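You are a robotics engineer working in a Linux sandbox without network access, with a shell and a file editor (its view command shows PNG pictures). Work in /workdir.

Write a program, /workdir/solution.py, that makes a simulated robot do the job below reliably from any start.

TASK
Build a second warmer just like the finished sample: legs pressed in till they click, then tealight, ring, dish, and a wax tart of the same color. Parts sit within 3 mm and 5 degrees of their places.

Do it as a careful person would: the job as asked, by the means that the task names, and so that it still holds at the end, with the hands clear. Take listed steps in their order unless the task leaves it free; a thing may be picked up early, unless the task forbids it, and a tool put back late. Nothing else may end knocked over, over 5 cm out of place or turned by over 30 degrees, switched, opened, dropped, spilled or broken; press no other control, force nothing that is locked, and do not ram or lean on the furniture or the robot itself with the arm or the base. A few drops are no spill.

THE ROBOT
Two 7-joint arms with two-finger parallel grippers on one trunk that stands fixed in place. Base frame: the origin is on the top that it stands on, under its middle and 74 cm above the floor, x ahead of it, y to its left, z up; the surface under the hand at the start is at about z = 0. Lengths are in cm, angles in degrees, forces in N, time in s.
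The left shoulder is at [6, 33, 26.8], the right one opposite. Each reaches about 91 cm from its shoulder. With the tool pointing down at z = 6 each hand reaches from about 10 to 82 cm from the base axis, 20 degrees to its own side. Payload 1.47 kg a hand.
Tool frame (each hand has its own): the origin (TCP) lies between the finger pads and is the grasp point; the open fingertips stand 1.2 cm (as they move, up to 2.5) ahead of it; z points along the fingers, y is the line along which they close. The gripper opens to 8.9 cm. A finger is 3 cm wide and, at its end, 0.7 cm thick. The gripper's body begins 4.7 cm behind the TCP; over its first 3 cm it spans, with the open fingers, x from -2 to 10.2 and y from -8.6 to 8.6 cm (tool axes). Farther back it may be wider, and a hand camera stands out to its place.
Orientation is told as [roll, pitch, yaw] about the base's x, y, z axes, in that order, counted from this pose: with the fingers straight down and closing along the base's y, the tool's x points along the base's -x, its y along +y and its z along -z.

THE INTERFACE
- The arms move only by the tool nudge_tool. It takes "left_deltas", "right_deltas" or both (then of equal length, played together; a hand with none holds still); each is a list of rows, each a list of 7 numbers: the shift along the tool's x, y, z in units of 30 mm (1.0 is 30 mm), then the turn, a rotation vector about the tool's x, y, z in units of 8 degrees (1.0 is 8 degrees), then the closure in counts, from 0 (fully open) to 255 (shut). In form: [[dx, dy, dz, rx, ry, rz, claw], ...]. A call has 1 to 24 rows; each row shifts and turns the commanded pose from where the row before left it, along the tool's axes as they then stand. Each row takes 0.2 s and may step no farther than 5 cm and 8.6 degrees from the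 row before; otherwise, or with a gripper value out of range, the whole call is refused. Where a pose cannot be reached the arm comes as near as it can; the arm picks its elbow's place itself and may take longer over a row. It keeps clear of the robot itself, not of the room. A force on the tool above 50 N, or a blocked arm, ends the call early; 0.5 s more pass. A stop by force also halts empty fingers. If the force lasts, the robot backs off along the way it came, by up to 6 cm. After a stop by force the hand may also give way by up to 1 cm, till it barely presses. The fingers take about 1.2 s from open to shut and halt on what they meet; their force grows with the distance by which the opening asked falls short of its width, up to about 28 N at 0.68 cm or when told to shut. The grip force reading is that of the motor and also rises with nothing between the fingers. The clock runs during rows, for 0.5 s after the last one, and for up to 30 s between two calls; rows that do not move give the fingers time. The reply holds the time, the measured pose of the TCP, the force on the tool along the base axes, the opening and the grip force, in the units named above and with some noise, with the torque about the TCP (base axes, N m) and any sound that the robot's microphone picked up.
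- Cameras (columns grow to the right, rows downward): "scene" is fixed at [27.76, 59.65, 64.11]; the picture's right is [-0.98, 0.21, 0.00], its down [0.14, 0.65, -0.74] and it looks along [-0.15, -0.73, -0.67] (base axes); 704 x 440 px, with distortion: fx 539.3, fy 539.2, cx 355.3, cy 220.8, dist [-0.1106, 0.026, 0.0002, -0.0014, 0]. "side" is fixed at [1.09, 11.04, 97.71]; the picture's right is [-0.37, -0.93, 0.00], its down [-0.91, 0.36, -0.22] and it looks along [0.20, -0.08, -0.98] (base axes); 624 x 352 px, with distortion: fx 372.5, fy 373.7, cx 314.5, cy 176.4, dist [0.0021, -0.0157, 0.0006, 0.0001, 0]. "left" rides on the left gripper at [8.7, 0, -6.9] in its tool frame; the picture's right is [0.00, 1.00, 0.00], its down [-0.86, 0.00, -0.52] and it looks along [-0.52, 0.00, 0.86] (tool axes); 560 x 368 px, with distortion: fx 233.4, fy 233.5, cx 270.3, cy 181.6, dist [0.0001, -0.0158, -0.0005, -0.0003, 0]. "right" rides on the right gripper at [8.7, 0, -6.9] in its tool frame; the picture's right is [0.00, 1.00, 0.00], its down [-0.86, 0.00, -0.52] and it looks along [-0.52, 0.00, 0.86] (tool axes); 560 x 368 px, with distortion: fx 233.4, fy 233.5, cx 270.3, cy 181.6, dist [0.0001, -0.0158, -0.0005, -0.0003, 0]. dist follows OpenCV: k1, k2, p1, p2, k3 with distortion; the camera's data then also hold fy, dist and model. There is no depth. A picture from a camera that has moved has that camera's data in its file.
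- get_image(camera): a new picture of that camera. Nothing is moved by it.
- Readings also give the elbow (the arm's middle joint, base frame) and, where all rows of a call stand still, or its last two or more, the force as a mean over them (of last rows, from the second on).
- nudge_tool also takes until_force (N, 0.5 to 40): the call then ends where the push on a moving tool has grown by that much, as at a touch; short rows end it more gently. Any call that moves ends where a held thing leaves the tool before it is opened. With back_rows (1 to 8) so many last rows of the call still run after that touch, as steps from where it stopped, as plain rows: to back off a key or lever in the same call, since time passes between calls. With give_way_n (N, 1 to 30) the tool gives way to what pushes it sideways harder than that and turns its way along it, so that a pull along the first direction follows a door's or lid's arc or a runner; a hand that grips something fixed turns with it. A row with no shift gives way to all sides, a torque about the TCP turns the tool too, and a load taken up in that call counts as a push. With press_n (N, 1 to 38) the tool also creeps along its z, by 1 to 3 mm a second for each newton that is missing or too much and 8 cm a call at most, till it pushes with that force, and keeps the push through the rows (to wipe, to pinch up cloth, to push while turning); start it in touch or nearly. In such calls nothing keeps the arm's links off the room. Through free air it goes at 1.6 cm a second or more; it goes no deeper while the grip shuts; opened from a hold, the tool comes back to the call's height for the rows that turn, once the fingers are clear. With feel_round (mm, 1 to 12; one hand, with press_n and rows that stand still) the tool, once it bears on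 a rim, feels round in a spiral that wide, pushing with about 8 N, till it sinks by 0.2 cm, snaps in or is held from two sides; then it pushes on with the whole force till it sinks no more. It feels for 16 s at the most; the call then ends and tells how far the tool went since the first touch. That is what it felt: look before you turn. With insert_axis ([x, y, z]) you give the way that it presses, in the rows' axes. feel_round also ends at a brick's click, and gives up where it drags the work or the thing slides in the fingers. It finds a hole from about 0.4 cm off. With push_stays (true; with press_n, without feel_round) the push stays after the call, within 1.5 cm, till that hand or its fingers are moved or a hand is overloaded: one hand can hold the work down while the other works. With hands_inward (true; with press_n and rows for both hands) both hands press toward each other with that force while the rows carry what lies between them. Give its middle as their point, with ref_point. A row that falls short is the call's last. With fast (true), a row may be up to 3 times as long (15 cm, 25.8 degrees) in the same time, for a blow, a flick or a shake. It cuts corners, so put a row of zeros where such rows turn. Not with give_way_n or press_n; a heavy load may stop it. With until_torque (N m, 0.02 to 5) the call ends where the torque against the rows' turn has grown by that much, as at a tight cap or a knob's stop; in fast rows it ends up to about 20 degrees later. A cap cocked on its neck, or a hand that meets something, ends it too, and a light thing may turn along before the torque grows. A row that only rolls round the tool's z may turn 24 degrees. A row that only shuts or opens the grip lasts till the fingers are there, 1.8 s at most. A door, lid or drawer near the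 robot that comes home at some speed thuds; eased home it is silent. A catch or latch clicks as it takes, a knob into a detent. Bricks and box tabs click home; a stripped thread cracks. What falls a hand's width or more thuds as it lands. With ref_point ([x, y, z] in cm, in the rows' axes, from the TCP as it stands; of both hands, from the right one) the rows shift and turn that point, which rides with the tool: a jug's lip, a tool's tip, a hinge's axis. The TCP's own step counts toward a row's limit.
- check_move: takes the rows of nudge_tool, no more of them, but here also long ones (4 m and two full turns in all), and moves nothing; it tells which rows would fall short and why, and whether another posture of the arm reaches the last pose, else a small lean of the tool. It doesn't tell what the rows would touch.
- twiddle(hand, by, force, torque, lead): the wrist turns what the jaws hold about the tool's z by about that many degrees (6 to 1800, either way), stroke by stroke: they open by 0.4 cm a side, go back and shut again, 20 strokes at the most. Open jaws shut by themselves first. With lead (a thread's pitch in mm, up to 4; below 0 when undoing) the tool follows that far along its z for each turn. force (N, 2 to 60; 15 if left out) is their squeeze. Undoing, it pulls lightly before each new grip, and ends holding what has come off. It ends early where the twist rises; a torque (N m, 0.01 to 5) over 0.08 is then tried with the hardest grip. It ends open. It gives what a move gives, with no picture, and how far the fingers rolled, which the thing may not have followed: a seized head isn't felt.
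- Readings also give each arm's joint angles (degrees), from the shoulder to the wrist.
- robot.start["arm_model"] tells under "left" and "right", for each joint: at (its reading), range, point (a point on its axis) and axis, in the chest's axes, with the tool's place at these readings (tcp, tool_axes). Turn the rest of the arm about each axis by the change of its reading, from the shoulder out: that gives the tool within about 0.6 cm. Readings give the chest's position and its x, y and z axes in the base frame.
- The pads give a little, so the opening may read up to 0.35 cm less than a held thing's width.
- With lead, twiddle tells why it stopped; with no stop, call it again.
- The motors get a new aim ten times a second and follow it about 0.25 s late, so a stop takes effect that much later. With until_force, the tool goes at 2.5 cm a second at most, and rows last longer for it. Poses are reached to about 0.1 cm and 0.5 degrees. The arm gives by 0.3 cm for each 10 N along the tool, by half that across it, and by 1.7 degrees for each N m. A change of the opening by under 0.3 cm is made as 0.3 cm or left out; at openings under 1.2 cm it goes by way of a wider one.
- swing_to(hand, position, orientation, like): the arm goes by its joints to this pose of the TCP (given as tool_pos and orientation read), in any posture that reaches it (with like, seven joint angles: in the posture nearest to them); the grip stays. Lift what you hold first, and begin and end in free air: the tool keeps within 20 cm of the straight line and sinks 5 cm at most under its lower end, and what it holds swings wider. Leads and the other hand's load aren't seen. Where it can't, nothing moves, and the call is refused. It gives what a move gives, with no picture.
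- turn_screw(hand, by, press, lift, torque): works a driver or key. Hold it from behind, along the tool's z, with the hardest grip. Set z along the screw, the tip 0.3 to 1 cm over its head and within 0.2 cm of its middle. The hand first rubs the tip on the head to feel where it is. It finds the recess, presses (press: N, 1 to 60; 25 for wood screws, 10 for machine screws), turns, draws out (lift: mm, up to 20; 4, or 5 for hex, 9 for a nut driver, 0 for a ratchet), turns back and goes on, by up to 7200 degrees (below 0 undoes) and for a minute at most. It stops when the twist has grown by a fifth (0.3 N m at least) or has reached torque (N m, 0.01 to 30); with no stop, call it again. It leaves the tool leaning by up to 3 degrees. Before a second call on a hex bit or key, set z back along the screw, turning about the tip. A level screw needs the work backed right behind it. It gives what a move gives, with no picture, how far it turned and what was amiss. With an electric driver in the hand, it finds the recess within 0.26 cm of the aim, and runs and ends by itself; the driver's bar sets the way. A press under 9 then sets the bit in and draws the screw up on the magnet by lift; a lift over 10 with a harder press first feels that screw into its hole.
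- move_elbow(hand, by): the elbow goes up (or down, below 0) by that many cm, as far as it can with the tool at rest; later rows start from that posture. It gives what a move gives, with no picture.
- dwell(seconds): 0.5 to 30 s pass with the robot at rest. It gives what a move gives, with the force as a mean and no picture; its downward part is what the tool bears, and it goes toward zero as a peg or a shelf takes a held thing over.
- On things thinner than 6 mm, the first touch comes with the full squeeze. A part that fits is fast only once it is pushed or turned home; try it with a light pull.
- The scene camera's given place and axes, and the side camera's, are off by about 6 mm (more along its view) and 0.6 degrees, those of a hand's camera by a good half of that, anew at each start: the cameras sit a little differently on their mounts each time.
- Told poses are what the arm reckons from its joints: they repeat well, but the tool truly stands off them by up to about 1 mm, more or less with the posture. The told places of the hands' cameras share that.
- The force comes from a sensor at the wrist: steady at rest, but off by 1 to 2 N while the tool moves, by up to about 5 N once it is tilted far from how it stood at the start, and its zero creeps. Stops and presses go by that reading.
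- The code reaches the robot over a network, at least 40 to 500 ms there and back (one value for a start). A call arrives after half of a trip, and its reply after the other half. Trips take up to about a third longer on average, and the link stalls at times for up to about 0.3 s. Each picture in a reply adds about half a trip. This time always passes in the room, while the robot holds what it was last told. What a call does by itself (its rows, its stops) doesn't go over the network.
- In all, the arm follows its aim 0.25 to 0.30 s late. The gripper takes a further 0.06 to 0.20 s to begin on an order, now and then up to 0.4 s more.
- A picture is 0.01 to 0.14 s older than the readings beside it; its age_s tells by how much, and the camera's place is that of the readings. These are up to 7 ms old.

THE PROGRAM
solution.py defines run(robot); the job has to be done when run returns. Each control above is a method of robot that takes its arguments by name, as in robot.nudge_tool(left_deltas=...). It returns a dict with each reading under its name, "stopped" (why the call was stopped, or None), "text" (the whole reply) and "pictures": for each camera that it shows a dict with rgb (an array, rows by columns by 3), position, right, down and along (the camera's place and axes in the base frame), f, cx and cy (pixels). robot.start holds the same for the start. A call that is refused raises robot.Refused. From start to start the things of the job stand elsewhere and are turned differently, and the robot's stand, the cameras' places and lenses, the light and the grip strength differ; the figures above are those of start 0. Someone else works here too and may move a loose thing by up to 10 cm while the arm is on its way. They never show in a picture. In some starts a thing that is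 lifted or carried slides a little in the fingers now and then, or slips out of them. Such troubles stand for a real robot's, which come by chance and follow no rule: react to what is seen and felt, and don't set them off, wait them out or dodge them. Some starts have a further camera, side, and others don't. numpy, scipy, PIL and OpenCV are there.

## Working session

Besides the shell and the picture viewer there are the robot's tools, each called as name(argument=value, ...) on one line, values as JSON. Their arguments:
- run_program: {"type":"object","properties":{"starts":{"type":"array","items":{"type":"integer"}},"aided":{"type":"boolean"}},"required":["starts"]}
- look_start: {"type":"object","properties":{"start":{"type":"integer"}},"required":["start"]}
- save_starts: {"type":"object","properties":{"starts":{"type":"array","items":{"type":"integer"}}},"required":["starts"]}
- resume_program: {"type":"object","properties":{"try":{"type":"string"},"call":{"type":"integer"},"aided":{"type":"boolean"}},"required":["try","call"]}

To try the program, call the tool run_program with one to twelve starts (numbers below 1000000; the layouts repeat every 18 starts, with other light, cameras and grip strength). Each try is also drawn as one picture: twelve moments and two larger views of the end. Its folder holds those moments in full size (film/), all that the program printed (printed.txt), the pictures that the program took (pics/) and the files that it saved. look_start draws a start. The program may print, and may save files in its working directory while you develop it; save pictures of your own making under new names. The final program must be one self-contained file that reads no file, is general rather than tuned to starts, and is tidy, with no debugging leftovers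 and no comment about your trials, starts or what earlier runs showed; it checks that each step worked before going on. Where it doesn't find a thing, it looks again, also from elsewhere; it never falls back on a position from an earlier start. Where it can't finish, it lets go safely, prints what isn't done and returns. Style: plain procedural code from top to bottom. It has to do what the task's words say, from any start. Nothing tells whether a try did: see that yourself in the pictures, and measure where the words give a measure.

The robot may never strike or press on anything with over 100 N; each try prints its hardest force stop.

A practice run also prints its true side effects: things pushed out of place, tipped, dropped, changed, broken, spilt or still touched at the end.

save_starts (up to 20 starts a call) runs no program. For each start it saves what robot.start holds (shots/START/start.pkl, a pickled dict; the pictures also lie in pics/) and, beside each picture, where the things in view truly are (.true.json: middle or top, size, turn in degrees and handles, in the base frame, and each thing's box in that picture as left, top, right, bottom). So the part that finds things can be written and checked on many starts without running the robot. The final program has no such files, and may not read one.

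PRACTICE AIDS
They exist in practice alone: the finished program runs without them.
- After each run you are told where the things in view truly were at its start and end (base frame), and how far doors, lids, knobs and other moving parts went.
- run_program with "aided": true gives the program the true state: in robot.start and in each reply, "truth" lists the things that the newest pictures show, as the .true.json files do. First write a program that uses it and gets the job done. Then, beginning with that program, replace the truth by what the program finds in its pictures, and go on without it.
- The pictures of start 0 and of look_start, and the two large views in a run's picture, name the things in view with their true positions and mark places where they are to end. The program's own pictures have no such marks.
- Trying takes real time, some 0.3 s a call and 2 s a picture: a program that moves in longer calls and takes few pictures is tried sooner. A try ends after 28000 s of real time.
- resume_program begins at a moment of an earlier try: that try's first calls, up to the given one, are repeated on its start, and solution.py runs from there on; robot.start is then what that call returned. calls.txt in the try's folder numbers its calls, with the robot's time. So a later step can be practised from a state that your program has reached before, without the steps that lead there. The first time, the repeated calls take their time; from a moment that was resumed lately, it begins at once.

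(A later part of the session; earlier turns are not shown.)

```bash
cd /workdir; cat dev/p1_motion.py; cat dev/p3_plan.py
```

```text
# ---------------------------------------------------------------- poses

def turn(axis, degrees):
    return Rotation.from_euler(axis, degrees, degrees=True).as_matrix()


def spin(vector):
    return Rotation.from_rotvec(vector).as_matrix()


def spin_between(first, second):
    """Rotation vector, in the first axes, that leads to the second."""
    return Rotation.from_matrix(first.T @ second).as_rotvec()


def unit(vector):
    return vector / (np.linalg.norm(vector) + 1e-9)


def bearing(vector):
    return float(np.degrees(np.arctan2(vector[1], vector[0])))


def heading(degrees):
    return np.array([np.cos(np.radians(degrees)), np.sin(np.radians(degrees)), 0.0])


def gap(first, second):
    """Distance between two points, seen from above."""
    return float(np.hypot(first[0] - second[0], first[1] - second[1]))


def chain(outer, inner):
    return outer[0] + outer[1] @ inner[0], outer[1] @ inner[1]


def place(pose, points):
    return pose[0] + np.asarray(points, float) @ pose[1].T


def inverse(pose):
    return -pose[1].T @ pose[0], pose[1].T


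def raised(pose, height):
    return pose[0] + height * UP, pose[1]


def backed(pose, distance):
    return pose[0] - distance * pose[1][:, 2], pose[1]


def lying(position, direction):
    """The pose of a part that lies with its axis in this direction and its x axis upward."""
    across = unit(np.cross(direction, UP))
    return position, np.array([np.cross(across, direction), across, direction]).T


def tool_axes(yaw, lean=0.0):
    """Fingers down and camera behind; a lean above 0 tips the fingers toward the camera's side."""
    return turn("z", yaw) @ turn("y", lean) @ TOOL_DOWN


def tool_yaw(axes):
    return bearing(axes[:, 1]) - 90


def tip_length(opening):
    """How far the fingertips stand ahead of the TCP."""
    return float(np.interp(opening, [0, 2, 3.8, 5, 6, 7.5, 8.9], [2.5, 2.55, 2.47, 2.33, 2.15, 1.77, 1.25]))


def wrist_wind(hand, pose, near=180.0):
    """Turn of the wrist: its joint ends at 0 and 360, where the camera faces the shoulder."""
    wrist = pose[0] - 24.7 * pose[1][:, 2]
    wind = SIDE[hand] * (tool_yaw(pose[1]) - bearing(wrist - SHOULDER[hand]))
    return near + (wind - near + 180) % 360 - 180


def wrist_balls(hand, pose):
    """Points along the wrist's pitch axis, whose housing stands out toward the shoulder."""
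    along, joint = pose[1][:, 2], pose[0] - 24.7 * pose[1][:, 2]
    across = unit(np.cross(along, (SHOULDER[hand] - joint) * [1, 1, 0]))
    return joint + 7.6 * np.cross(across, along) + np.outer((0, -4.5, 4.5), across)


def wrist_fold(reach, along):
    """How well the hand is folded back from the line of the forearm; near 0 the wrist may flip over."""
    length, outward = np.linalg.norm(reach), unit(reach * [1, 1, 0])
    slope = np.arcsin(reach[2] / length) - np.arccos(np.clip((344 + length ** 2) / (70.2 * length), -1, 1)) - 0.22
    return along @ (np.sin(slope) * outward - np.cos(slope) * UP) + 0.5 * abs(along @ np.cross(UP, outward))


def strain(hand, pose):
    """How awkward a pose is for the arm: 0 when easy, infinite when out of the question."""
    reach, wind = wrist_balls(hand, pose)[0] - SHOULDER[hand], abs(wrist_wind(hand, pose) - 180)
    length = np.linalg.norm(reach)
    if not 10.4 < length < 63.5 or wind > 168:
        return np.inf
    fold = wrist_fold(reach, pose[1][:, 2])
    if fold < 0.1:
        return np.inf
    return max(0, length - 57) / 4 + max(0, 20 - length) / 4 + max(0, wind - 140) / 15 + 5 * max(0, 0.3 - fold)


# ---------------------------------------------------------------- moving

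def measured(hand):
    angles = now.reading[hand + "_orientation"]
    return np.array(now.reading[hand + "_tool_pos"], float), turn("xyz", angles) @ TOOL_DOWN


def opening(hand):
    return now.reading[hand + "_gripper_width"]


def rows_through(hand, poses, step, swing):
    """Rows that lead from the hand's aim through the poses, each within step and swing."""
    rows, (position, axes) = [], now.aim[hand]
    for next_position, next_axes in poses:
        shift, twist = next_position - position, spin_between(axes, next_axes)
        count = int(max(np.linalg.norm(shift) / step, np.degrees(np.linalg.norm(twist)) / swing)) + 1
        for _ in range(count):
            row = np.r_[axes.T @ shift / count / 3, np.degrees(twist) / count / 8]
            rows.append([float(value) for value in row] + [now.claw[hand]])
            axes = axes @ spin(twist / count)
        position, axes = next_position, next_axes
    return rows


def play(hand, rows, **options):
    now.parked.discard(hand)
    now.reading = now.robot.nudge_tool(**{hand + "_deltas": rows}, **options)
    now.clicked = now.clicked or any(sound in str(now.reading.get("heard")) for sound in ("snap", "click"))
    return now.reading


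def move(hand, poses, step=4.5, **options):
    """Go through the poses in straight lines, and tell whether the last one was reached."""
    rows = rows_through(hand, poses, step, 8.0)
    for first in range(0, len(rows), 24):
        if play(hand, rows[first:first + 24], **options)["stopped"]:
            break
    goal, (position, axes) = poses[-1], measured(hand)
    twist = spin_between(goal[1], axes)
    arrived = (not now.reading["stopped"] and np.linalg.norm(position - goal[0]) < 0.5
               and np.linalg.norm(twist) < np.radians(3))
    # The joints settle a little off their aim each time, so the aim follows the readings only slowly.
    trust = 0.35 if arrived and np.linalg.norm(position - goal[0]) < 0.2 else 1.0
    now.aim[hand] = goal[0] + trust * (position - goal[0]), goal[1] @ spin(trust * twist)
    return arrived


def nudge(hand, shift, twist):
    """One short step from wherever the hand is told to be: a shift by the base axes, a turn by its own."""
    row = np.r_[measured(hand)[1].T @ shift / 3, np.degrees(twist) / 8]
    play(hand, [[float(value) for value in row] + [now.claw[hand]]])
    now.aim[hand] = measured(hand)


def set_opening(hand, width):
    now.claw[hand] = int(np.interp(width, [0, 0.8, 1.89, 5.41, 7.21, FULL_OPENING], [255, 230, 200, 100, 50, 0]))
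    play(hand, [[0, 0, 0, 0, 0, 0, now.claw[hand]]])


# ---------------------------------------------------------------- keeping clear

def hand_boxes(width):
    """The hand as boxes in the tool frame: their middles and half sizes."""
    half, tip = width / 2, tip_length(width)
    spans = [(-1.6, 1.6, half, half + 0.8, tip - 1.3, tip), (-1.6, 1.6, half, half + 1.9, tip - 4.6, tip - 1.3),
             (-1.4, 1.4, half, half / 2 + 5.3, -4.7, tip - 4), (-2, 2.9, 0, 5.4, -8, -4.7), (-5.6, 5.5, 0, 5.4, -28, -8),
             (7.4, 11.3, 0, 1.5, -9.5, -6.3), (3, 9, 0, 1.2, -12, -8.5)]
    spans = np.reshape(spans, (-1, 3, 2))
    middles, halves = spans.mean(2), np.diff(spans)[..., 0] / 2
    return np.vstack([middles, middles * [1, -1, 1]]), np.vstack([halves, halves])


def hand_corners(pose, width):
    middles, halves = hand_boxes(width)
    return place(pose, (middles[:, None] + halves[:, None] * (np.indices((2, 2, 2)).reshape(3, -1).T * 2 - 1)).reshape(-1, 3))


def lowest_tip(pose, width):
    """The height of the lowest corner of the fingertips."""
    return place(pose, list(product((-1.6, 1.6), (-width / 2 - 0.8, width / 2 + 0.8), [tip_length(width)])))[:, 2].min()


def off_the_table(pose, width):
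    """The pose, raised as far as needed for the fingertips to stay clear of the table."""
    return raised(pose, max(0, 0.12 - lowest_tip(pose, width)))


def obstacles(without=None):
    """The tall things that are known, as balls (x, y, z, radius), but for those at one position."""
    def balls(position, levels, size):
        return [(*(position + point), size) for level in levels for point in circle(*level)[::3 if level[0] else 60]]

    things = [(leg, balls(leg * [1, 1, 0], [(0, height) for height in (4, 5.5, 7, 8.5, 9.8)], 0.8)) for leg in now.standing]
    things.append((now.sample, balls(now.sample, [(7.5, 3), (4.6, 6), (3.6, 9), (3.6, 11.5), (3.6, 14.2), (1.5, 14.2)], 1.3)))
    levels = [(4.6, 1.5), (2, 1.5)] + [(3.6, 10), (1.5, 10.5)] * ("ring" in now.placed)
    built = balls(now.base[0], levels, 1.0)
    for hole in now.filled:
        built += balls(place(now.base, HOLES[hole]), [(0, height) for height in (4, 5.5, 7, 8.5, 10.2)], 0.8)
    things.append((now.base[0], built))
    kept = [ball for position, group in things if without is None or gap(position, without) > 2 for ball in group]
    return np.vstack([ROBOT_BALLS, np.reshape(kept, (-1, 4))])


def clearance(pose, width, balls):
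    middles, halves = hand_boxes(width)
    outside = np.abs(place(inverse(pose), balls[:, :3])[:, None] - middles) - halves
    return (np.linalg.norm(np.maximum(outside, 0), axis=-1).min(1) - balls[:, 3]).min()


def bulk_distance(points):
    cells = (points[:, :2] - np.array(WORK_AREA)[:, 0]) / CELL
    return ndimage.map_coordinates(now.bulk, cells.T, order=0, mode="nearest")


def hazard(hand, pose, width, balls):
    """The cost of a pose, from its strain and from how near the hand comes to other things."""
    cost = strain(hand, pose)
    if cost == np.inf:
        return cost
    corners, wrist = hand_corners(pose, width), wrist_balls(hand, pose)
    wrist_room = (np.linalg.norm(wrist[:, None] - balls[:, :3], axis=-1) - balls[:, 3]).min() - WRIST_RADIUS
    room = min(clearance(pose, width, balls), wrist_room)
    if room < 0.4 or corners[:, 2].min() < 0.05:
        return np.inf
    bulk_room = min(np.maximum(bulk_distance(points), points[:, 2] - BULK_HEIGHT).min() - radius
                    for points, radius in ((corners, 0), (wrist, WRIST_RADIUS)))
    for other, failed in now.failures:
        if other == hand and np.linalg.norm(failed[0] - pose[0]) < 5:
            cost += 3 * (np.trace(failed[1].T @ pose[1]) > 2.6)
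    return cost + 0.6 * max(0, 2.5 - room) + np.clip(3 - bulk_room, 0, 8)


# ---------------------------------------------------------------- travelling

def route(hand, start, goal):
    """Poses that lead up, across in front of the robot and over everything, and down to the goal."""
    near = now.reading[hand + "_joint angles"][6] + 180 if start is now.aim[hand] else 180
    winds = wrist_wind(hand, start, near), wrist_wind(hand, goal)
    if gap(start[0], goal[0]) < 2 and np.linalg.norm(spin_between(start[1], goal[1])) < 0.15:
        return [goal]
    yaws = tool_yaw(start[1]), tool_yaw(goal[1])
    bearings = [bearing(pose[0] - 24.7 * pose[1][:, 2] - SHOULDER[hand]) for pose in (start, goal)]
    sweep = bearings[1] - bearings[0] + SIDE[hand] * (winds[1] - winds[0])
    leans = turn("z", -yaws[0]) @ start[1], turn("z", -yaws[1]) @ goal[1]
    count = int(np.clip(max(gap(start[0], goal[0]) / 15, abs(sweep) / 70), 0, 4)) + 1
    shares = np.linspace(0, 1, count + 1)
    positions = start[0] + shares[:, None] * (goal[0] - start[0])
    for position in positions[1:-1]:
        if abs(position[1]) < 52:
            position[0] = max(position[0], 27.0 if abs(position[1]) > 10 else 19.0)

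    def pose_at(share):
        position = np.array([np.interp(share, shares, column) for column in positions.T])
        return position, turn("z", yaws[0] + share * sweep) @ leans[0] @ spin(share * spin_between(*leans))

    balls = obstacles()[len(ROBOT_BALLS):] if now.base else None
    heights = [max(safe_height(hand, pose_at(np.clip(share + step / count, 0, 1)), balls)
                   for step in np.linspace(-1, 1, 9)) for share in shares]
    return [raised(pose_at(share), max(height - position[2], 0))
            for share, height, position in zip(shares, heights, positions)] + [goal]


def safe_height(hand, pose, balls):
    """How high the TCP has to be here for the hand and its load to pass over things."""
    if balls is None:
        return 34.0
    points = np.vstack([hand_corners(pose, opening(hand)), wrist_balls(hand, pose) - WRIST_RADIUS * UP])
    loaded = now.load and now.load.hand == hand
    if loaded:
        part = PARTS[now.load.kind]
        points = np.vstack([points, place(chain(pose, now.load.pose), cylinder(part.radius, 0, part.height)[::10])])
    near = np.linalg.norm(points[:, None, :2] - balls[:, :2], axis=-1) < balls[:, 3] + 5
    tops = np.maximum((near * (balls[:, 2] + balls[:, 3])).max(1), BULK_HEIGHT * (bulk_distance(points) < 3))
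    return pose[0][2] + (np.maximum(tops, 3.0 if loaded else 11.0) + 2.0 - points[:, 2]).max()


def detour(hand, start, goal):
    """A longer route, on which the wrist turns well away from the robot."""
    hubs = []
    for position, axes in (start, goal):
        swing = turn("z", -30 * SIDE[hand] - bearing(position - SHOULDER[hand]))
        hubs.append((SHOULDER[hand] + 42 * heading(-30 * SIDE[hand]) + 3 * UP, swing @ axes))
    return route(hand, start, hubs[0])[:-1] + route(hand, *hubs)[1:-1] + route(hand, hubs[1], goal)[1:]


def sidestep(hand, start, goal):
    """A route on which the hand first draws back, and away from the other arm."""
    back = backed(start, 4.0)
    aside = back[0] + 6 * unit((back[0] - SHOULDER[other_hand(hand)]) * [1, 1, 0]), back[1]
    is_free = now.base and clearance(raised(aside, -3.0), opening(hand), obstacles()) > 0.5
    return [back, aside, *route(hand, aside, goal)] if is_free else route(hand, start, goal)


def checked_route(hand, goal, then=()):
    """Ask the robot for a route on which the hand gets to the goal, and then to further poses; else None."""
    for plan in (route, detour, sidestep):
        poses = plan(hand, now.aim[hand], goal)
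        try:
            text = now.robot.check_move(**{hand + "_deltas": rows_through(hand, [*poses, *then], 200.0, 170.0)})["text"]
        except now.robot.Refused:
            continue
        vnote("check", hand, plan.__name__, goal[0], tool_yaw(goal[1]), [round(p[0][2]) for p in poses], text[:260])  # dev
        if "fall short" not in text:
            return poses
        if "no clear posture" in text or (plan is detour and "other arm" not in text):
            break
    return None


def travel(hand, poses):
    """Follow a route; its last stretch begins from where the hand truly is."""
    goal, arrived = poses[-1], False
    for stage in (poses[:-1], poses[-1:]):
        if stage:
            arrived = move(hand, stage)
            check_load()
            if now.reading["stopped"]:
                give_up(hand, goal, f"the {hand} arm was stopped")
    if not arrived and not move(hand, [goal]):
        give_up(hand, goal, f"the {hand} arm fell short of its goal")


def park(hand):
    if hand not in now.parked:
        side = SIDE[hand]
        goal = np.array([12.0, 80.0 * side, 33.0]), tool_axes(255 * side)
        travel(hand, checked_route(hand, goal) or route(hand, now.aim[hand], goal))
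        now.reading = now.robot.move_elbow(hand=hand, by=20)
        now.aim[hand] = measured(hand)
        now.parked.add(hand)


def other_hand(hand):
    return "left" if hand == "right" else "right"


def make_room(hand):
    park(other_hand(hand))


def go_to(hand, goal, then=()):
    """Go to the goal if that and the further poses are in reach, and tell whether they are."""
    make_room(hand)
    poses = checked_route(hand, goal, then)
    if poses:
        travel(hand, poses)
    return bool(poses)


def effort(hand, pose):
    """A small cost for getting to a pose, so that near ones and the hand at work come first."""
    wind = wrist_wind(hand, pose)
    if hand in now.parked:
        return 2.5 + abs(wind - 180) / 300
    return abs(wind - wrist_wind(hand, now.aim[hand])) / 400 + abs(wind - 180) / 300


def at_wind(wind):
    """A cost for views, which favors those with the wrist at this turn."""
    return lambda hand, pose: abs(wrist_wind(hand, pose) - wind) / 30


def from_side(target, side):
    """A cost for views, which favors those from this side of the target."""
    return lambda hand, pose: effort(hand, pose) + max(0, 10 - (place(pose, CAMERA_AT) - target) @ side) / 3


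def look_at(target, distance, hands=HANDS, view_cost=effort):
    """Take a picture of the target from about this distance."""
    balls, views = obstacles(), []
    blocking = obstacles(without=target)
    for hand, yaw, lean, farther in product(hands, range(0, 360, 15), (0, 15, 30, -15), (0, 6, 14)):
        axes = tool_axes(yaw, lean)
        pose = target - axes @ (CAMERA_AT + CAMERA_ALONG * (distance + farther)), axes
        cost = hazard(hand, pose, FULL_OPENING, balls)
        if cost < np.inf and clearance(pose, FULL_OPENING, balls) > 1.5:
            sight = np.linspace(target, place(pose, CAMERA_AT), 15)[2:]
            free = (np.linalg.norm(sight[:, None] - blocking[:, :3], axis=-1) - blocking[:, 3]).min()
            cost += abs(lean) / 15 + farther / 5 + max(0, 3 - free)
            views.append((cost + view_cost(hand, pose), hand, pose))
    for _, hand, pose in shortlist(views):
        if go_to(hand, pose):
            return look(hand)
    raise Setback("no view of the place could be reached")


def shortlist(choices, count=25):
    """The cheapest of each hand's choices (cost, hand, ...), spread out, the better hand's first."""
    choices = sorted((choice for choice in choices if choice[0] < np.inf), key=lambda choice: choice[0])
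    listed = []
    for hand in dict.fromkeys(choice[1] for choice in choices):
        own = [choice for choice in choices if choice[1] == hand]
        listed += [own[rank - 1] for rank in np.unique(np.geomspace(1, len(own), count).round().astype(int))]
    return listed
```

```bash
cd /workdir; sed -n 1,400p dev/p4_job.py
```

```text
# ---------------------------------------------------------------- finding the things

def survey():
    """Look over the whole table with both hands, each time from other places, and note where things seem to be."""
    shift = (0, 1, -1)[now.surveys % 3]
    now.surveys += 1
    pictures = []
    for hand in HANDS:
        for x, y, yaw in SURVEY_VIEWS:
            position = np.array([x + 3 * shift, (y - 4 * shift) * SIDE[hand], 38.0])
            if go_to(hand, (position, tool_axes((yaw + 12 * shift) * SIDE[hand], 25))):
                pictures.append(look(hand))
    if not pictures:
        raise Setback("the hands could not look over the table")
    now.overview = pictures
    samples = [position for _, position in spot("sample", now.overview) if not now.filled or gap(position, now.base[0]) > 9]
    if not samples:
        raise Setback("the sample was not found")
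    now.sample = samples[0]
    now.wax = wax_color(now.overview, now.sample + 15 * UP) if now.wax is None else now.wax
    if now.wax is None:
        raise Setback("the color of the sample's tart could not be told")
    found = {name: [(score, position) for score, position in spot(name, now.overview) if is_loose(position, name)]
             for name in LOOKS}
    if not found["base"] and not now.base:
        raise Setback("the base was not found")
    now.standing = [position for score, position in found["leg"] if score > 0.3]
    found["leg"] += [(0.3 * score, position) for score, position in found.pop("fallen leg")]
    now.sightings = {name: likeliest(name, spots) for name, spots in found.items()}
    now.base = now.base or (now.sightings["base"][0], np.eye(3))
    now.bulk = map_bulky_things(now.overview, [now.sample, now.base[0], *now.sightings["base"][:1], *ROBOT_FEET])
    note("survey", now.sample, now.wax, "standing", len(now.standing), *[f"{k} {found[k][0][0]:.2f} {found[k][0][1][:2].round()}" for k in found if found[k] and k != "sample"])  # dev


def likeliest(name, spots):
    """The few best of these places; those that were searched in vain count less, those near a drop more."""
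    def worth(spot):
        score, position = spot
        score *= 0.4 ** sum(kind == name and gap(position, other) < 5 for kind, other in now.searched)
        return score * (1 + 2 * any(kind == name and gap(position, other) < 25 for kind, other in now.drops))

    return [position for _, position in sorted(spots, key=worth, reverse=True)[:4]]


def is_loose(position, name):
    """Whether a thing seen here is on its own, rather than a part of the sample, the robot or the work."""
    in_work = name != "base" and now.filled and gap(position, now.base[0]) < 5
    return min(gap(position, other) for other in (now.sample, *ROBOT_FEET)) > 6.5 and not in_work


def moved_edges(edges, offset):
    return [edge._replace(at=tuple(np.add(edge.at, offset))) for edge in edges]


def work_edges(with_dish=True):
    """The edges of the warmer as far as it is built, from the bottom up."""
    gone = [HOLES[hole] for hole in now.filled]
    edges = [edge for edge in EDGES["base"] if edge.at not in gone]
    if "tealight" in now.placed:
        edges = edges[:2] + moved_edges(EDGES["tealight"], PARTS["tealight"].seat * UP)
    for hole in gone:
        edges += moved_edges(EDGES["leg"], hole + PARTS["leg"].seat * UP)
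    if "ring" in now.placed:
        edges += [Edge(((4.5, 9.6), (4.5, 10.4)), "blue", 1, FAR, solid=True), Edge(((4.5, 10.4),), "light", 0, NEAR)]
        edges += [Edge(((0.33, 10.4),), "light", -1, at=hole, weight=2.0) for hole in HOLES]
        edges += [Edge(((2.5, 10.4),), "light", 0)] * ("dish" not in now.placed)
    if "dish" in now.placed and with_dish:
        edges += moved_edges(EDGES["dish"], PARTS["dish"].seat * UP)
    return edges


def measure_work(picture):
    """Measure the warmer near where it stood before, and tell whether it was there."""
    quality, pose = fit(work_edges(), [picture], [(now.base[0] * [1, 1, 0], now.base[1])], (0.5, 0.5, 0.1, 0, 0, 3))
    note("work", quality, pose[0], bearing(pose[1][:, 0]) % 120, truth="base")  # dev
    now.lost = quality < 0.42
    now.base = now.base if now.lost else pose
    return not now.lost


def find_work():
    """Find the base, with all that is on it, wherever it stands now."""
    hands = [hand for hand in HANDS if not now.load or hand != now.load.hand]
    for attempt in range(4):
        for position in [now.base[0]] + now.sightings["base"][:2] * (attempt > 1):
            picture = look_at(position + 3 * UP, 26 + 4 * attempt, hands, (effort, at_wind(90), effort, at_wind(270))[attempt])
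            if measure_work(picture):
                return
            guesses = [guess for _, guess in spot("base", [picture], position, 14) if is_loose(guess, "base")][:2]
            for guess in guesses:
                quality, pose = fit_any_turn(work_edges(), [picture], [(guess, np.eye(3))], (1, 1, 0.3, 0, 0, 10))
                note("find work", quality, pose[0], bearing(pose[1][:, 0]) % 120, truth="base")  # dev
                if quality > 0.55:
                    now.base, now.lost = pose, False
                    return
        if attempt:
            survey()
    raise Setback("the base was not found")


def calibrate(hand):
    """Learn how the camera truly sits on the hand, from the base seen at four turns of the wrist."""
    pictures = [look_at(now.base[0] + 2.4 * UP, distance, [hand], at_wind(wind))
                for wind, distance in ((50, 17), (135, 24), (225, 17), (310, 24))]
    flat = now.base[0] * [1, 1, 0], now.base[1]
    quality, pose = refine(EDGES["base"], pictures, flat, (1, 1, 0, 0, 0, 10), 22, calibrate=True)
    note("calibrate", hand, quality, now.mount[hand], pose[0], truth="base")  # dev
    if quality < 0.75:
        now.mount[hand], now.lost = np.zeros(6), True
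        raise Setback("the views of the base do not agree")
    now.base = pose
    now.calibrated.add(hand)


def get_ready():
    if not now.base:
        survey()
    if now.lost:
        find_work()
    for hand in HANDS[::-1]:
        if hand not in now.calibrated:
            calibrate(hand)


def is_upright(pose):
    return pose[1][2, 2] > 0.8


def middle_of(kind, pose):
    return place(pose, PARTS[kind].height / 2 * UP)


def leeway(kind, pose):
    """How freely a loose part's pose may be fitted: most parts stand flat on the table."""
    if kind == "ring" or pose[0][2] > 1.5 or not is_upright(pose):
        return 0.5, 0.5, 0.2, 2, 2, 3
    return 0.5, 0.5, 0, 0, 0, 0


def recognize(kind, picture, near):
    """The pose of a loose part in the picture, within reach of a position, or None."""
    spots = [(score - gap(position, near) / 40, position) for score, position in spot(kind, [picture], near, 13)
             if is_loose(position, kind)]
    for _, position in sorted(spots, key=lambda entry: -entry[0])[:3]:
        if kind == "ring":
            guesses = [(position + height * UP, np.eye(3)) for height in (0, 1)]
            guesses += [(position + 0.6 * UP, spin(0.15 * heading(way))) for way in range(0, 360, 45)]
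            quality, pose = fit_any_turn(EDGES[kind], [picture], guesses, (1, 1, 0.6, 5, 5, 10))
        else:
            guess = position + (1.3 if kind == "leg" else 0) * UP, np.eye(3)
            quality, pose = fit(EDGES[kind], [picture], [guess], (1, 1, 0, 0, 0, 0))
        note("recognize", kind, quality, pose[0], truth=kind)  # dev
        if quality > (0.65 if kind == "leg" else 0.5):
            return pose
    return None


def leg_in_base(picture):
    """The pose of a leg that has dropped into a free hole of the base, or None."""
    for hole in set(range(3)) - set(now.filled):
        seat = seat_pose("leg", hole)
        quality, pose = fit(EDGES["leg"], [picture], [seat], (0.2, 0.2, 0.2, 3, 3, 0), 5)
        note("leg in base", hole, quality, pose[0] - seat[0])  # dev
        if quality > 0.6 and gap(pose[0], seat[0]) < 0.6:
            return pose[0], seat[1]
    return None


def without_standing_legs(picture):
    """A copy of the picture in which the legs that stand in the block, the base and the sample are blanked out."""
    picture = SimpleNamespace(**{**vars(picture), "clear": picture.clear.copy()})
    for position in [leg * [1, 1, 0] for leg in now.standing] + [place(now.base, HOLES[hole]) for hole in now.filled]:
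        cover(picture, cylinder(0.9, 2, 11) + position)
    cover(picture, cylinder(4.5, 5, 14) + now.sample)
    return picture


def recognize_fallen_leg(picture, near):
    """The pose of a leg that lies near this position, or None, and pictures from both its sides."""
    bar = brass_bar(without_standing_legs(picture), near, 16)
    if bar is None:
        return None, [picture]
    middle, side = bar.mean(0), unit(np.cross(bar[1] - bar[0], UP))
    pictures = [without_standing_legs(look_at(middle, 20, HANDS, from_side(middle, way))) for way in (side, -side)]
    bars = [brass_bar(picture, middle, 10) for picture in pictures]
    axes = [(bar.mean(0), unit(bar[1] - bar[0])) for bar in bars if bar is not None]
    if len(axes) == 2:
        axes.append(cross_bars(pictures, bars))
    guesses = [lying(middle - 4.3 * way, way) for middle, direction in axes for way in (direction, -direction)]
    fits = [refine(EDGES["leg"], pictures, guess, (1, 1, 1, 10, 10, 10), 8) for guess in guesses]
    quality, pose = max(fits, key=lambda result: result[0], default=(0, None))
    note("fallen", *[round(q, 2) for q, _ in fits], pose and pose[1][:, 2], pose and place(pose, 4.6 * UP), truth=pose and "lying")  # dev
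    return lying(pose[0], pose[1][:, 2]) if quality > 0.55 and not is_upright(pose) else None, pictures


def recognize_leg(picture, near, surveyed):
    """The same for any leg, but one that has been dropped comes before those in the block."""
    pose = leg_in_base(picture) if gap(near, now.base[0]) < 15 else None
    if pose:
        return pose, [picture]
    if len(now.filled) + len(now.standing) < 3:
        pose, pictures = recognize_fallen_leg(picture, near)
        if pose:
            return pose, pictures
    pose = recognize("leg", picture, near)
    block_moved = pose and not surveyed and all(gap(leg, pose[0]) > 1.8 for leg in now.standing)
    return None if block_moved else pose, [picture]


def find_part(kind):
    """Look at a loose part from near; where it is gone, look again from farther, then everywhere.
    Gives its pose and the pictures of it."""
    for attempt in range(3):
        if attempt:
            survey()
        for position, distance in product(now.sightings[kind][:1 + attempt], (22, 34)):
            picture = look_at(position + PARTS[kind].height / 2 * UP, distance)
            if kind == "leg":
                pose, pictures = recognize_leg(picture, position, attempt > 0)
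            else:
                pose, pictures = recognize(kind, picture, position), [picture]
            if pose:
                middle = middle_of(kind, pose) * [1, 1, 0]
                others = [other for other in now.sightings[kind] if gap(other, middle) > 2.5]
                if not is_upright(pose) or gap(middle, now.base[0]) < 5:
                    others = [other for other in others if other is not position]
                now.sightings[kind] = [middle] + others
                return pose, pictures
            now.searched.append((kind, position))
    raise Setback(f"the {kind} was not found")


# ---------------------------------------------------------------- choosing grips

def held_pose(kind, lean, side=1, twist=0):
    """Where an upright part is to sit in the tool frame.  Its x axis points to the camera's side;
    the ring is held by its wall, on either side and at a twist from midway between two holes."""
    part, axes = PARTS[kind], tool_axes(180, lean)
    tips = max(part.height - part.depth, 0.12 + 1.6 * abs(np.sin(np.radians(lean)))) * UP
    if kind == "ring":
        tips[1] = 3.25 * side
    elif kind == "leg":
        tips[0] = 1.5 * np.sin(np.radians(lean))
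    else:
        tips[0] = 0.6 * np.sign(lean) if lean else 0.4 * (kind != "tart")
    held = inverse((tips - tip_length(part.width) * axes[:, 2], axes))
    return chain(held, (0 * UP, turn("z", 30 * side + twist))) if kind == "ring" else held


def fallen_hold(along, lean, yaw=0):
    """The same for a leg that lies on the table: it is taken this far from its foot, with the hand
    leaning toward its pin (above 0) or its foot, and with the camera toward its foot (yaw 0) or its pin."""
    axes = turn("y", lean) @ tool_axes(yaw)
    tips = (along - 1.5 * np.cos(np.radians(lean)) * np.clip(lean / 25, -1, 1)) * heading(0)
    tool = off_the_table((tips - tip_length(PARTS["leg"].width) * axes[:, 2], axes), PARTS["leg"].width)
    return chain(inverse(tool), lying(0.68 * UP, heading(0)))


def grips(kind, pose):
    """The ways to take a part that is at this pose, as (cost, held pose, whether it is firm, tool poses)."""
    if not is_upright(pose):
        firm = product((2.8, 4.0, 5.2, 6.2, 7.2), (-50, -35, -18, 0, 18, 35, 45, 55))
        for (along, lean), yaw in product([*firm, *END_GRIPS], (0, 180)):
            held, cost = fallen_hold(along, lean, yaw), abs(along - 5.5) / 3 + min(abs(lean), abs(lean - 55)) / 25
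            yield cost, held, (along, lean) not in END_GRIPS, [off_the_table(chain(pose, inverse(held)), 2.3)]
        return
    if kind == "ring":
        holds = [(abs(twist) / 40, held_pose(kind, 0, side, twist)) for side in (1, -1) for twist in (0, -30, 30)]
    else:
        holds = [(abs(lean) / 8, held_pose(kind, lean)) for lean in (0, 15, -15, 30, -30, 42)]
    for cost, held in holds:
        angles = range(0, 360, 120 if kind == "ring" else 15)
        yield cost, held, True, [chain((pose[0], pose[1] @ turn("z", angle)), inverse(held)) for angle in angles]


def lean_of(held):
    return float(np.degrees(np.arccos(np.clip(-held[1][2, 2], -1, 1))))


def seats(kind, held):
    """The ways to put a part that is held like this in its place, as (cost, hole, turn on the base)."""
    if lean_of(held) > {"leg": 60, "dish": 20}.get(kind, 8) or (kind == "leg" and inverse(held)[0][2] < 5.5):
        return []
    if kind == "leg":
        return [(0, hole, angle) for hole in range(3) if hole not in now.filled for angle in range(0, 360, 15)]
    if kind == "tart":
        return [(0, None, angle) for angle in range(0, 360, 15)]
    return [(0, None, angle) for angle in (0, 120, 240)] + [(2, None, angle) for angle in (60, 180, 300)] * (kind == "dish")


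def seat_pose(kind, hole=None, angle=0):
    offset = PARTS[kind].seat * UP + (0 if hole is None else HOLES[hole])
    return chain(now.base, (offset, turn("z", angle)))


def seat_choices(hand, kind, held):
    """The seats that this hand might reach, as (cost, hand, hole, turn, tool pose)."""
    part, choices = PARTS[kind], []
    balls = obstacles(None if kind == "leg" else now.base[0])
    for cost, hole, angle in seats(kind, held):
        tool = chain(seat_pose(kind, hole, angle), inverse(held))
        cost += hazard(hand, tool, part.width + 1.5, balls) + strain(hand, raised(tool, part.hover))
        choices.append((cost + abs(wrist_wind(hand, tool) - 180) / 200, hand, hole, angle, tool))
    return choices


def can_seat(hand, kind, held):
    """Ask the robot whether this hand could bring a part that is held like this to its seat."""
    make_room(hand)
    return any(checked_route(hand, raised(tool, PARTS[kind].hover), [raised(tool, -0.8)])
               for *_, tool in shortlist(seat_choices(hand, kind, held), 12))


def spare_places(hand, kind, held):
    """Bare places where this hand could set the part down for a better grip, like seat_choices.
    The last resort is the place that it came from."""
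    part, balls = PARTS[kind], obstacles()
    choices = [(30, hand, None, None, chain(now.load.source, inverse(held)))]
    rest, better = (0 * UP, np.eye(3)), held_pose(kind, 0)
    if kind == "leg":
        rest, better = lying(np.array([-4.6, 0, 0.68]), heading(0)), fallen_hold(6.2, 55)
    takers = [other for other in HANDS if shortlist(seat_choices(other, kind, better))] or HANDS
    room = np.vstack([circle(radius, 0.5)[::3] for radius in np.arange(1, max(part.radius, -rest[0][0]) + 4)])
    for x, y in product(range(22, 52, 4), range(-44, 45, 4)):
        position = np.array([x, y, 0.0])
        distance, crowding = gap(position, now.base[0]), 30 * clutter(now.overview, room + position).mean()
        if distance < 13 or crowding > 6:
            continue
        crowding += 2 * sum(gap(position, spare) < 6 for spare in now.spares)
        poses = [chain((position, turn("z", angle)), rest) for angle in range(0, 360, 45)]
        onward = [min(approach_hazard(other, chain(pose, inverse(better)), part.gape, balls) for other in takers)
                  for pose in poses]
        for pose, again in zip(poses, onward if kind == "leg" else [min(onward)] * len(poses)):
            tool = off_the_table(chain(pose, inverse(held)), part.gape)
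            cost = crowding + distance / 30 + min(again, 15) + hazard(hand, tool, part.gape, balls)
            choices.append((cost + abs(wrist_wind(hand, tool) - 180) / 200, hand, None, None, tool))
    return choices


def approach_hazard(hand, tool, width, balls):
    return hazard(hand, tool, width, balls) + hazard(hand, backed(tool, 7.5), width, balls) / 2


def crowding_at(tool, kind, gape, pictures):
    """The cost of what lies on the table where the open fingertips would be."""
    tips = place(tool, [(x, side * (gape / 2 + y), tip_length(gape) - z) for x in np.linspace(-1.9, 1.9, 7)
                        for y, z in ((0, 0), (0.5, 0), (1.1, 0), (1.5, 1.8)) for side in (-1, 1)])
    low = tips[tips[:, 2] < (1.15 if kind == "ring" else 2.7)] * [1, 1, 0] + 0.9 * UP
    if not len(low):
        return 0.0
    return (24 * clutter(pictures + now.overview, low) + 3 * clutter(pictures, low)).sum() / len(tips)


def choose_grip(kind, pose, pictures):
    """Bring a hand near the part, for the best grip that is in reach: one that also leads to the seat,
    else one to set the part down from, else one to drag it clear with."""
    gape, balls, choices = PARTS[kind].gape, obstacles(without=pose[0]), []
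    if not is_upright(pose):
        gape, balls = 2.3, obstacles()[obstacles()[:, 2] > 3.5]
    for (cost, held, firm, tools), hand in product(grips(kind, pose), HANDS):
        onward = min([choice[0] for choice in seat_choices(hand, kind, held)] + [np.inf]) if firm else 11
        if firm and (kind != "leg" or not is_upright(pose)):
            onward = min(onward, 7 - cost / 2)
        for tool in tools if onward < np.inf else ():
            risk = approach_hazard(hand, tool, gape, balls)
            if risk < np.inf:
                risk += crowding_at(tool, kind, gape, pictures) * (1 if is_upright(pose) else 2)
                choices.append((cost + onward + risk + effort(hand, tool), hand, held, tool, firm))
    seatable = {}
    for _, hand, held, tool, firm in shortlist(choices, 40):
        if kind == "leg" and is_upright(pose):
            if (hand, id(held)) not in seatable:
                seatable[hand, id(held)] = can_seat(hand, kind, held)
            if not seatable[hand, id(held)]:
                continue
        if go_to(hand, backed(tool, max(7.5, PARTS[kind].hover * (pose[0][2] > 1.5))), [tool, raised(tool, 4)]):
            note("grip", kind, hand, "cost", _, "yaw", tool_yaw(tool[1]), "lean", lean_of((0, tool[1])), "crowd", crowding_at(tool, kind, gape, pictures), "at", inverse(held)[0], firm)  # dev
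            set_opening(hand, gape)
            return hand, held, tool, firm
    raise Setback(f"no hand can reach the {kind}")


# ---------------------------------------------------------------- handling the parts

def lower(hand, goal, force, slow):
    """Go to the goal, the last part slowly, but stop at a touch.  Gives the way that is left."""
    way = now.aim[hand][0] - goal[0]
    length = np.linalg.norm(way)
    if length < slow + 0.1 or move(hand, [(goal[0] + way * slow / length, goal[1])], 0.6, until_force=force + 1):
        move(hand, [goal], 0.1, until_force=force)
    return float(np.linalg.norm(measured(hand)[0] - goal[0]))


def give_up(hand, tool, text):
    """Note a pose as one that did not work, so that the next try goes another way."""
    now.failures.append((hand, tool))
    raise Setback(text)
```

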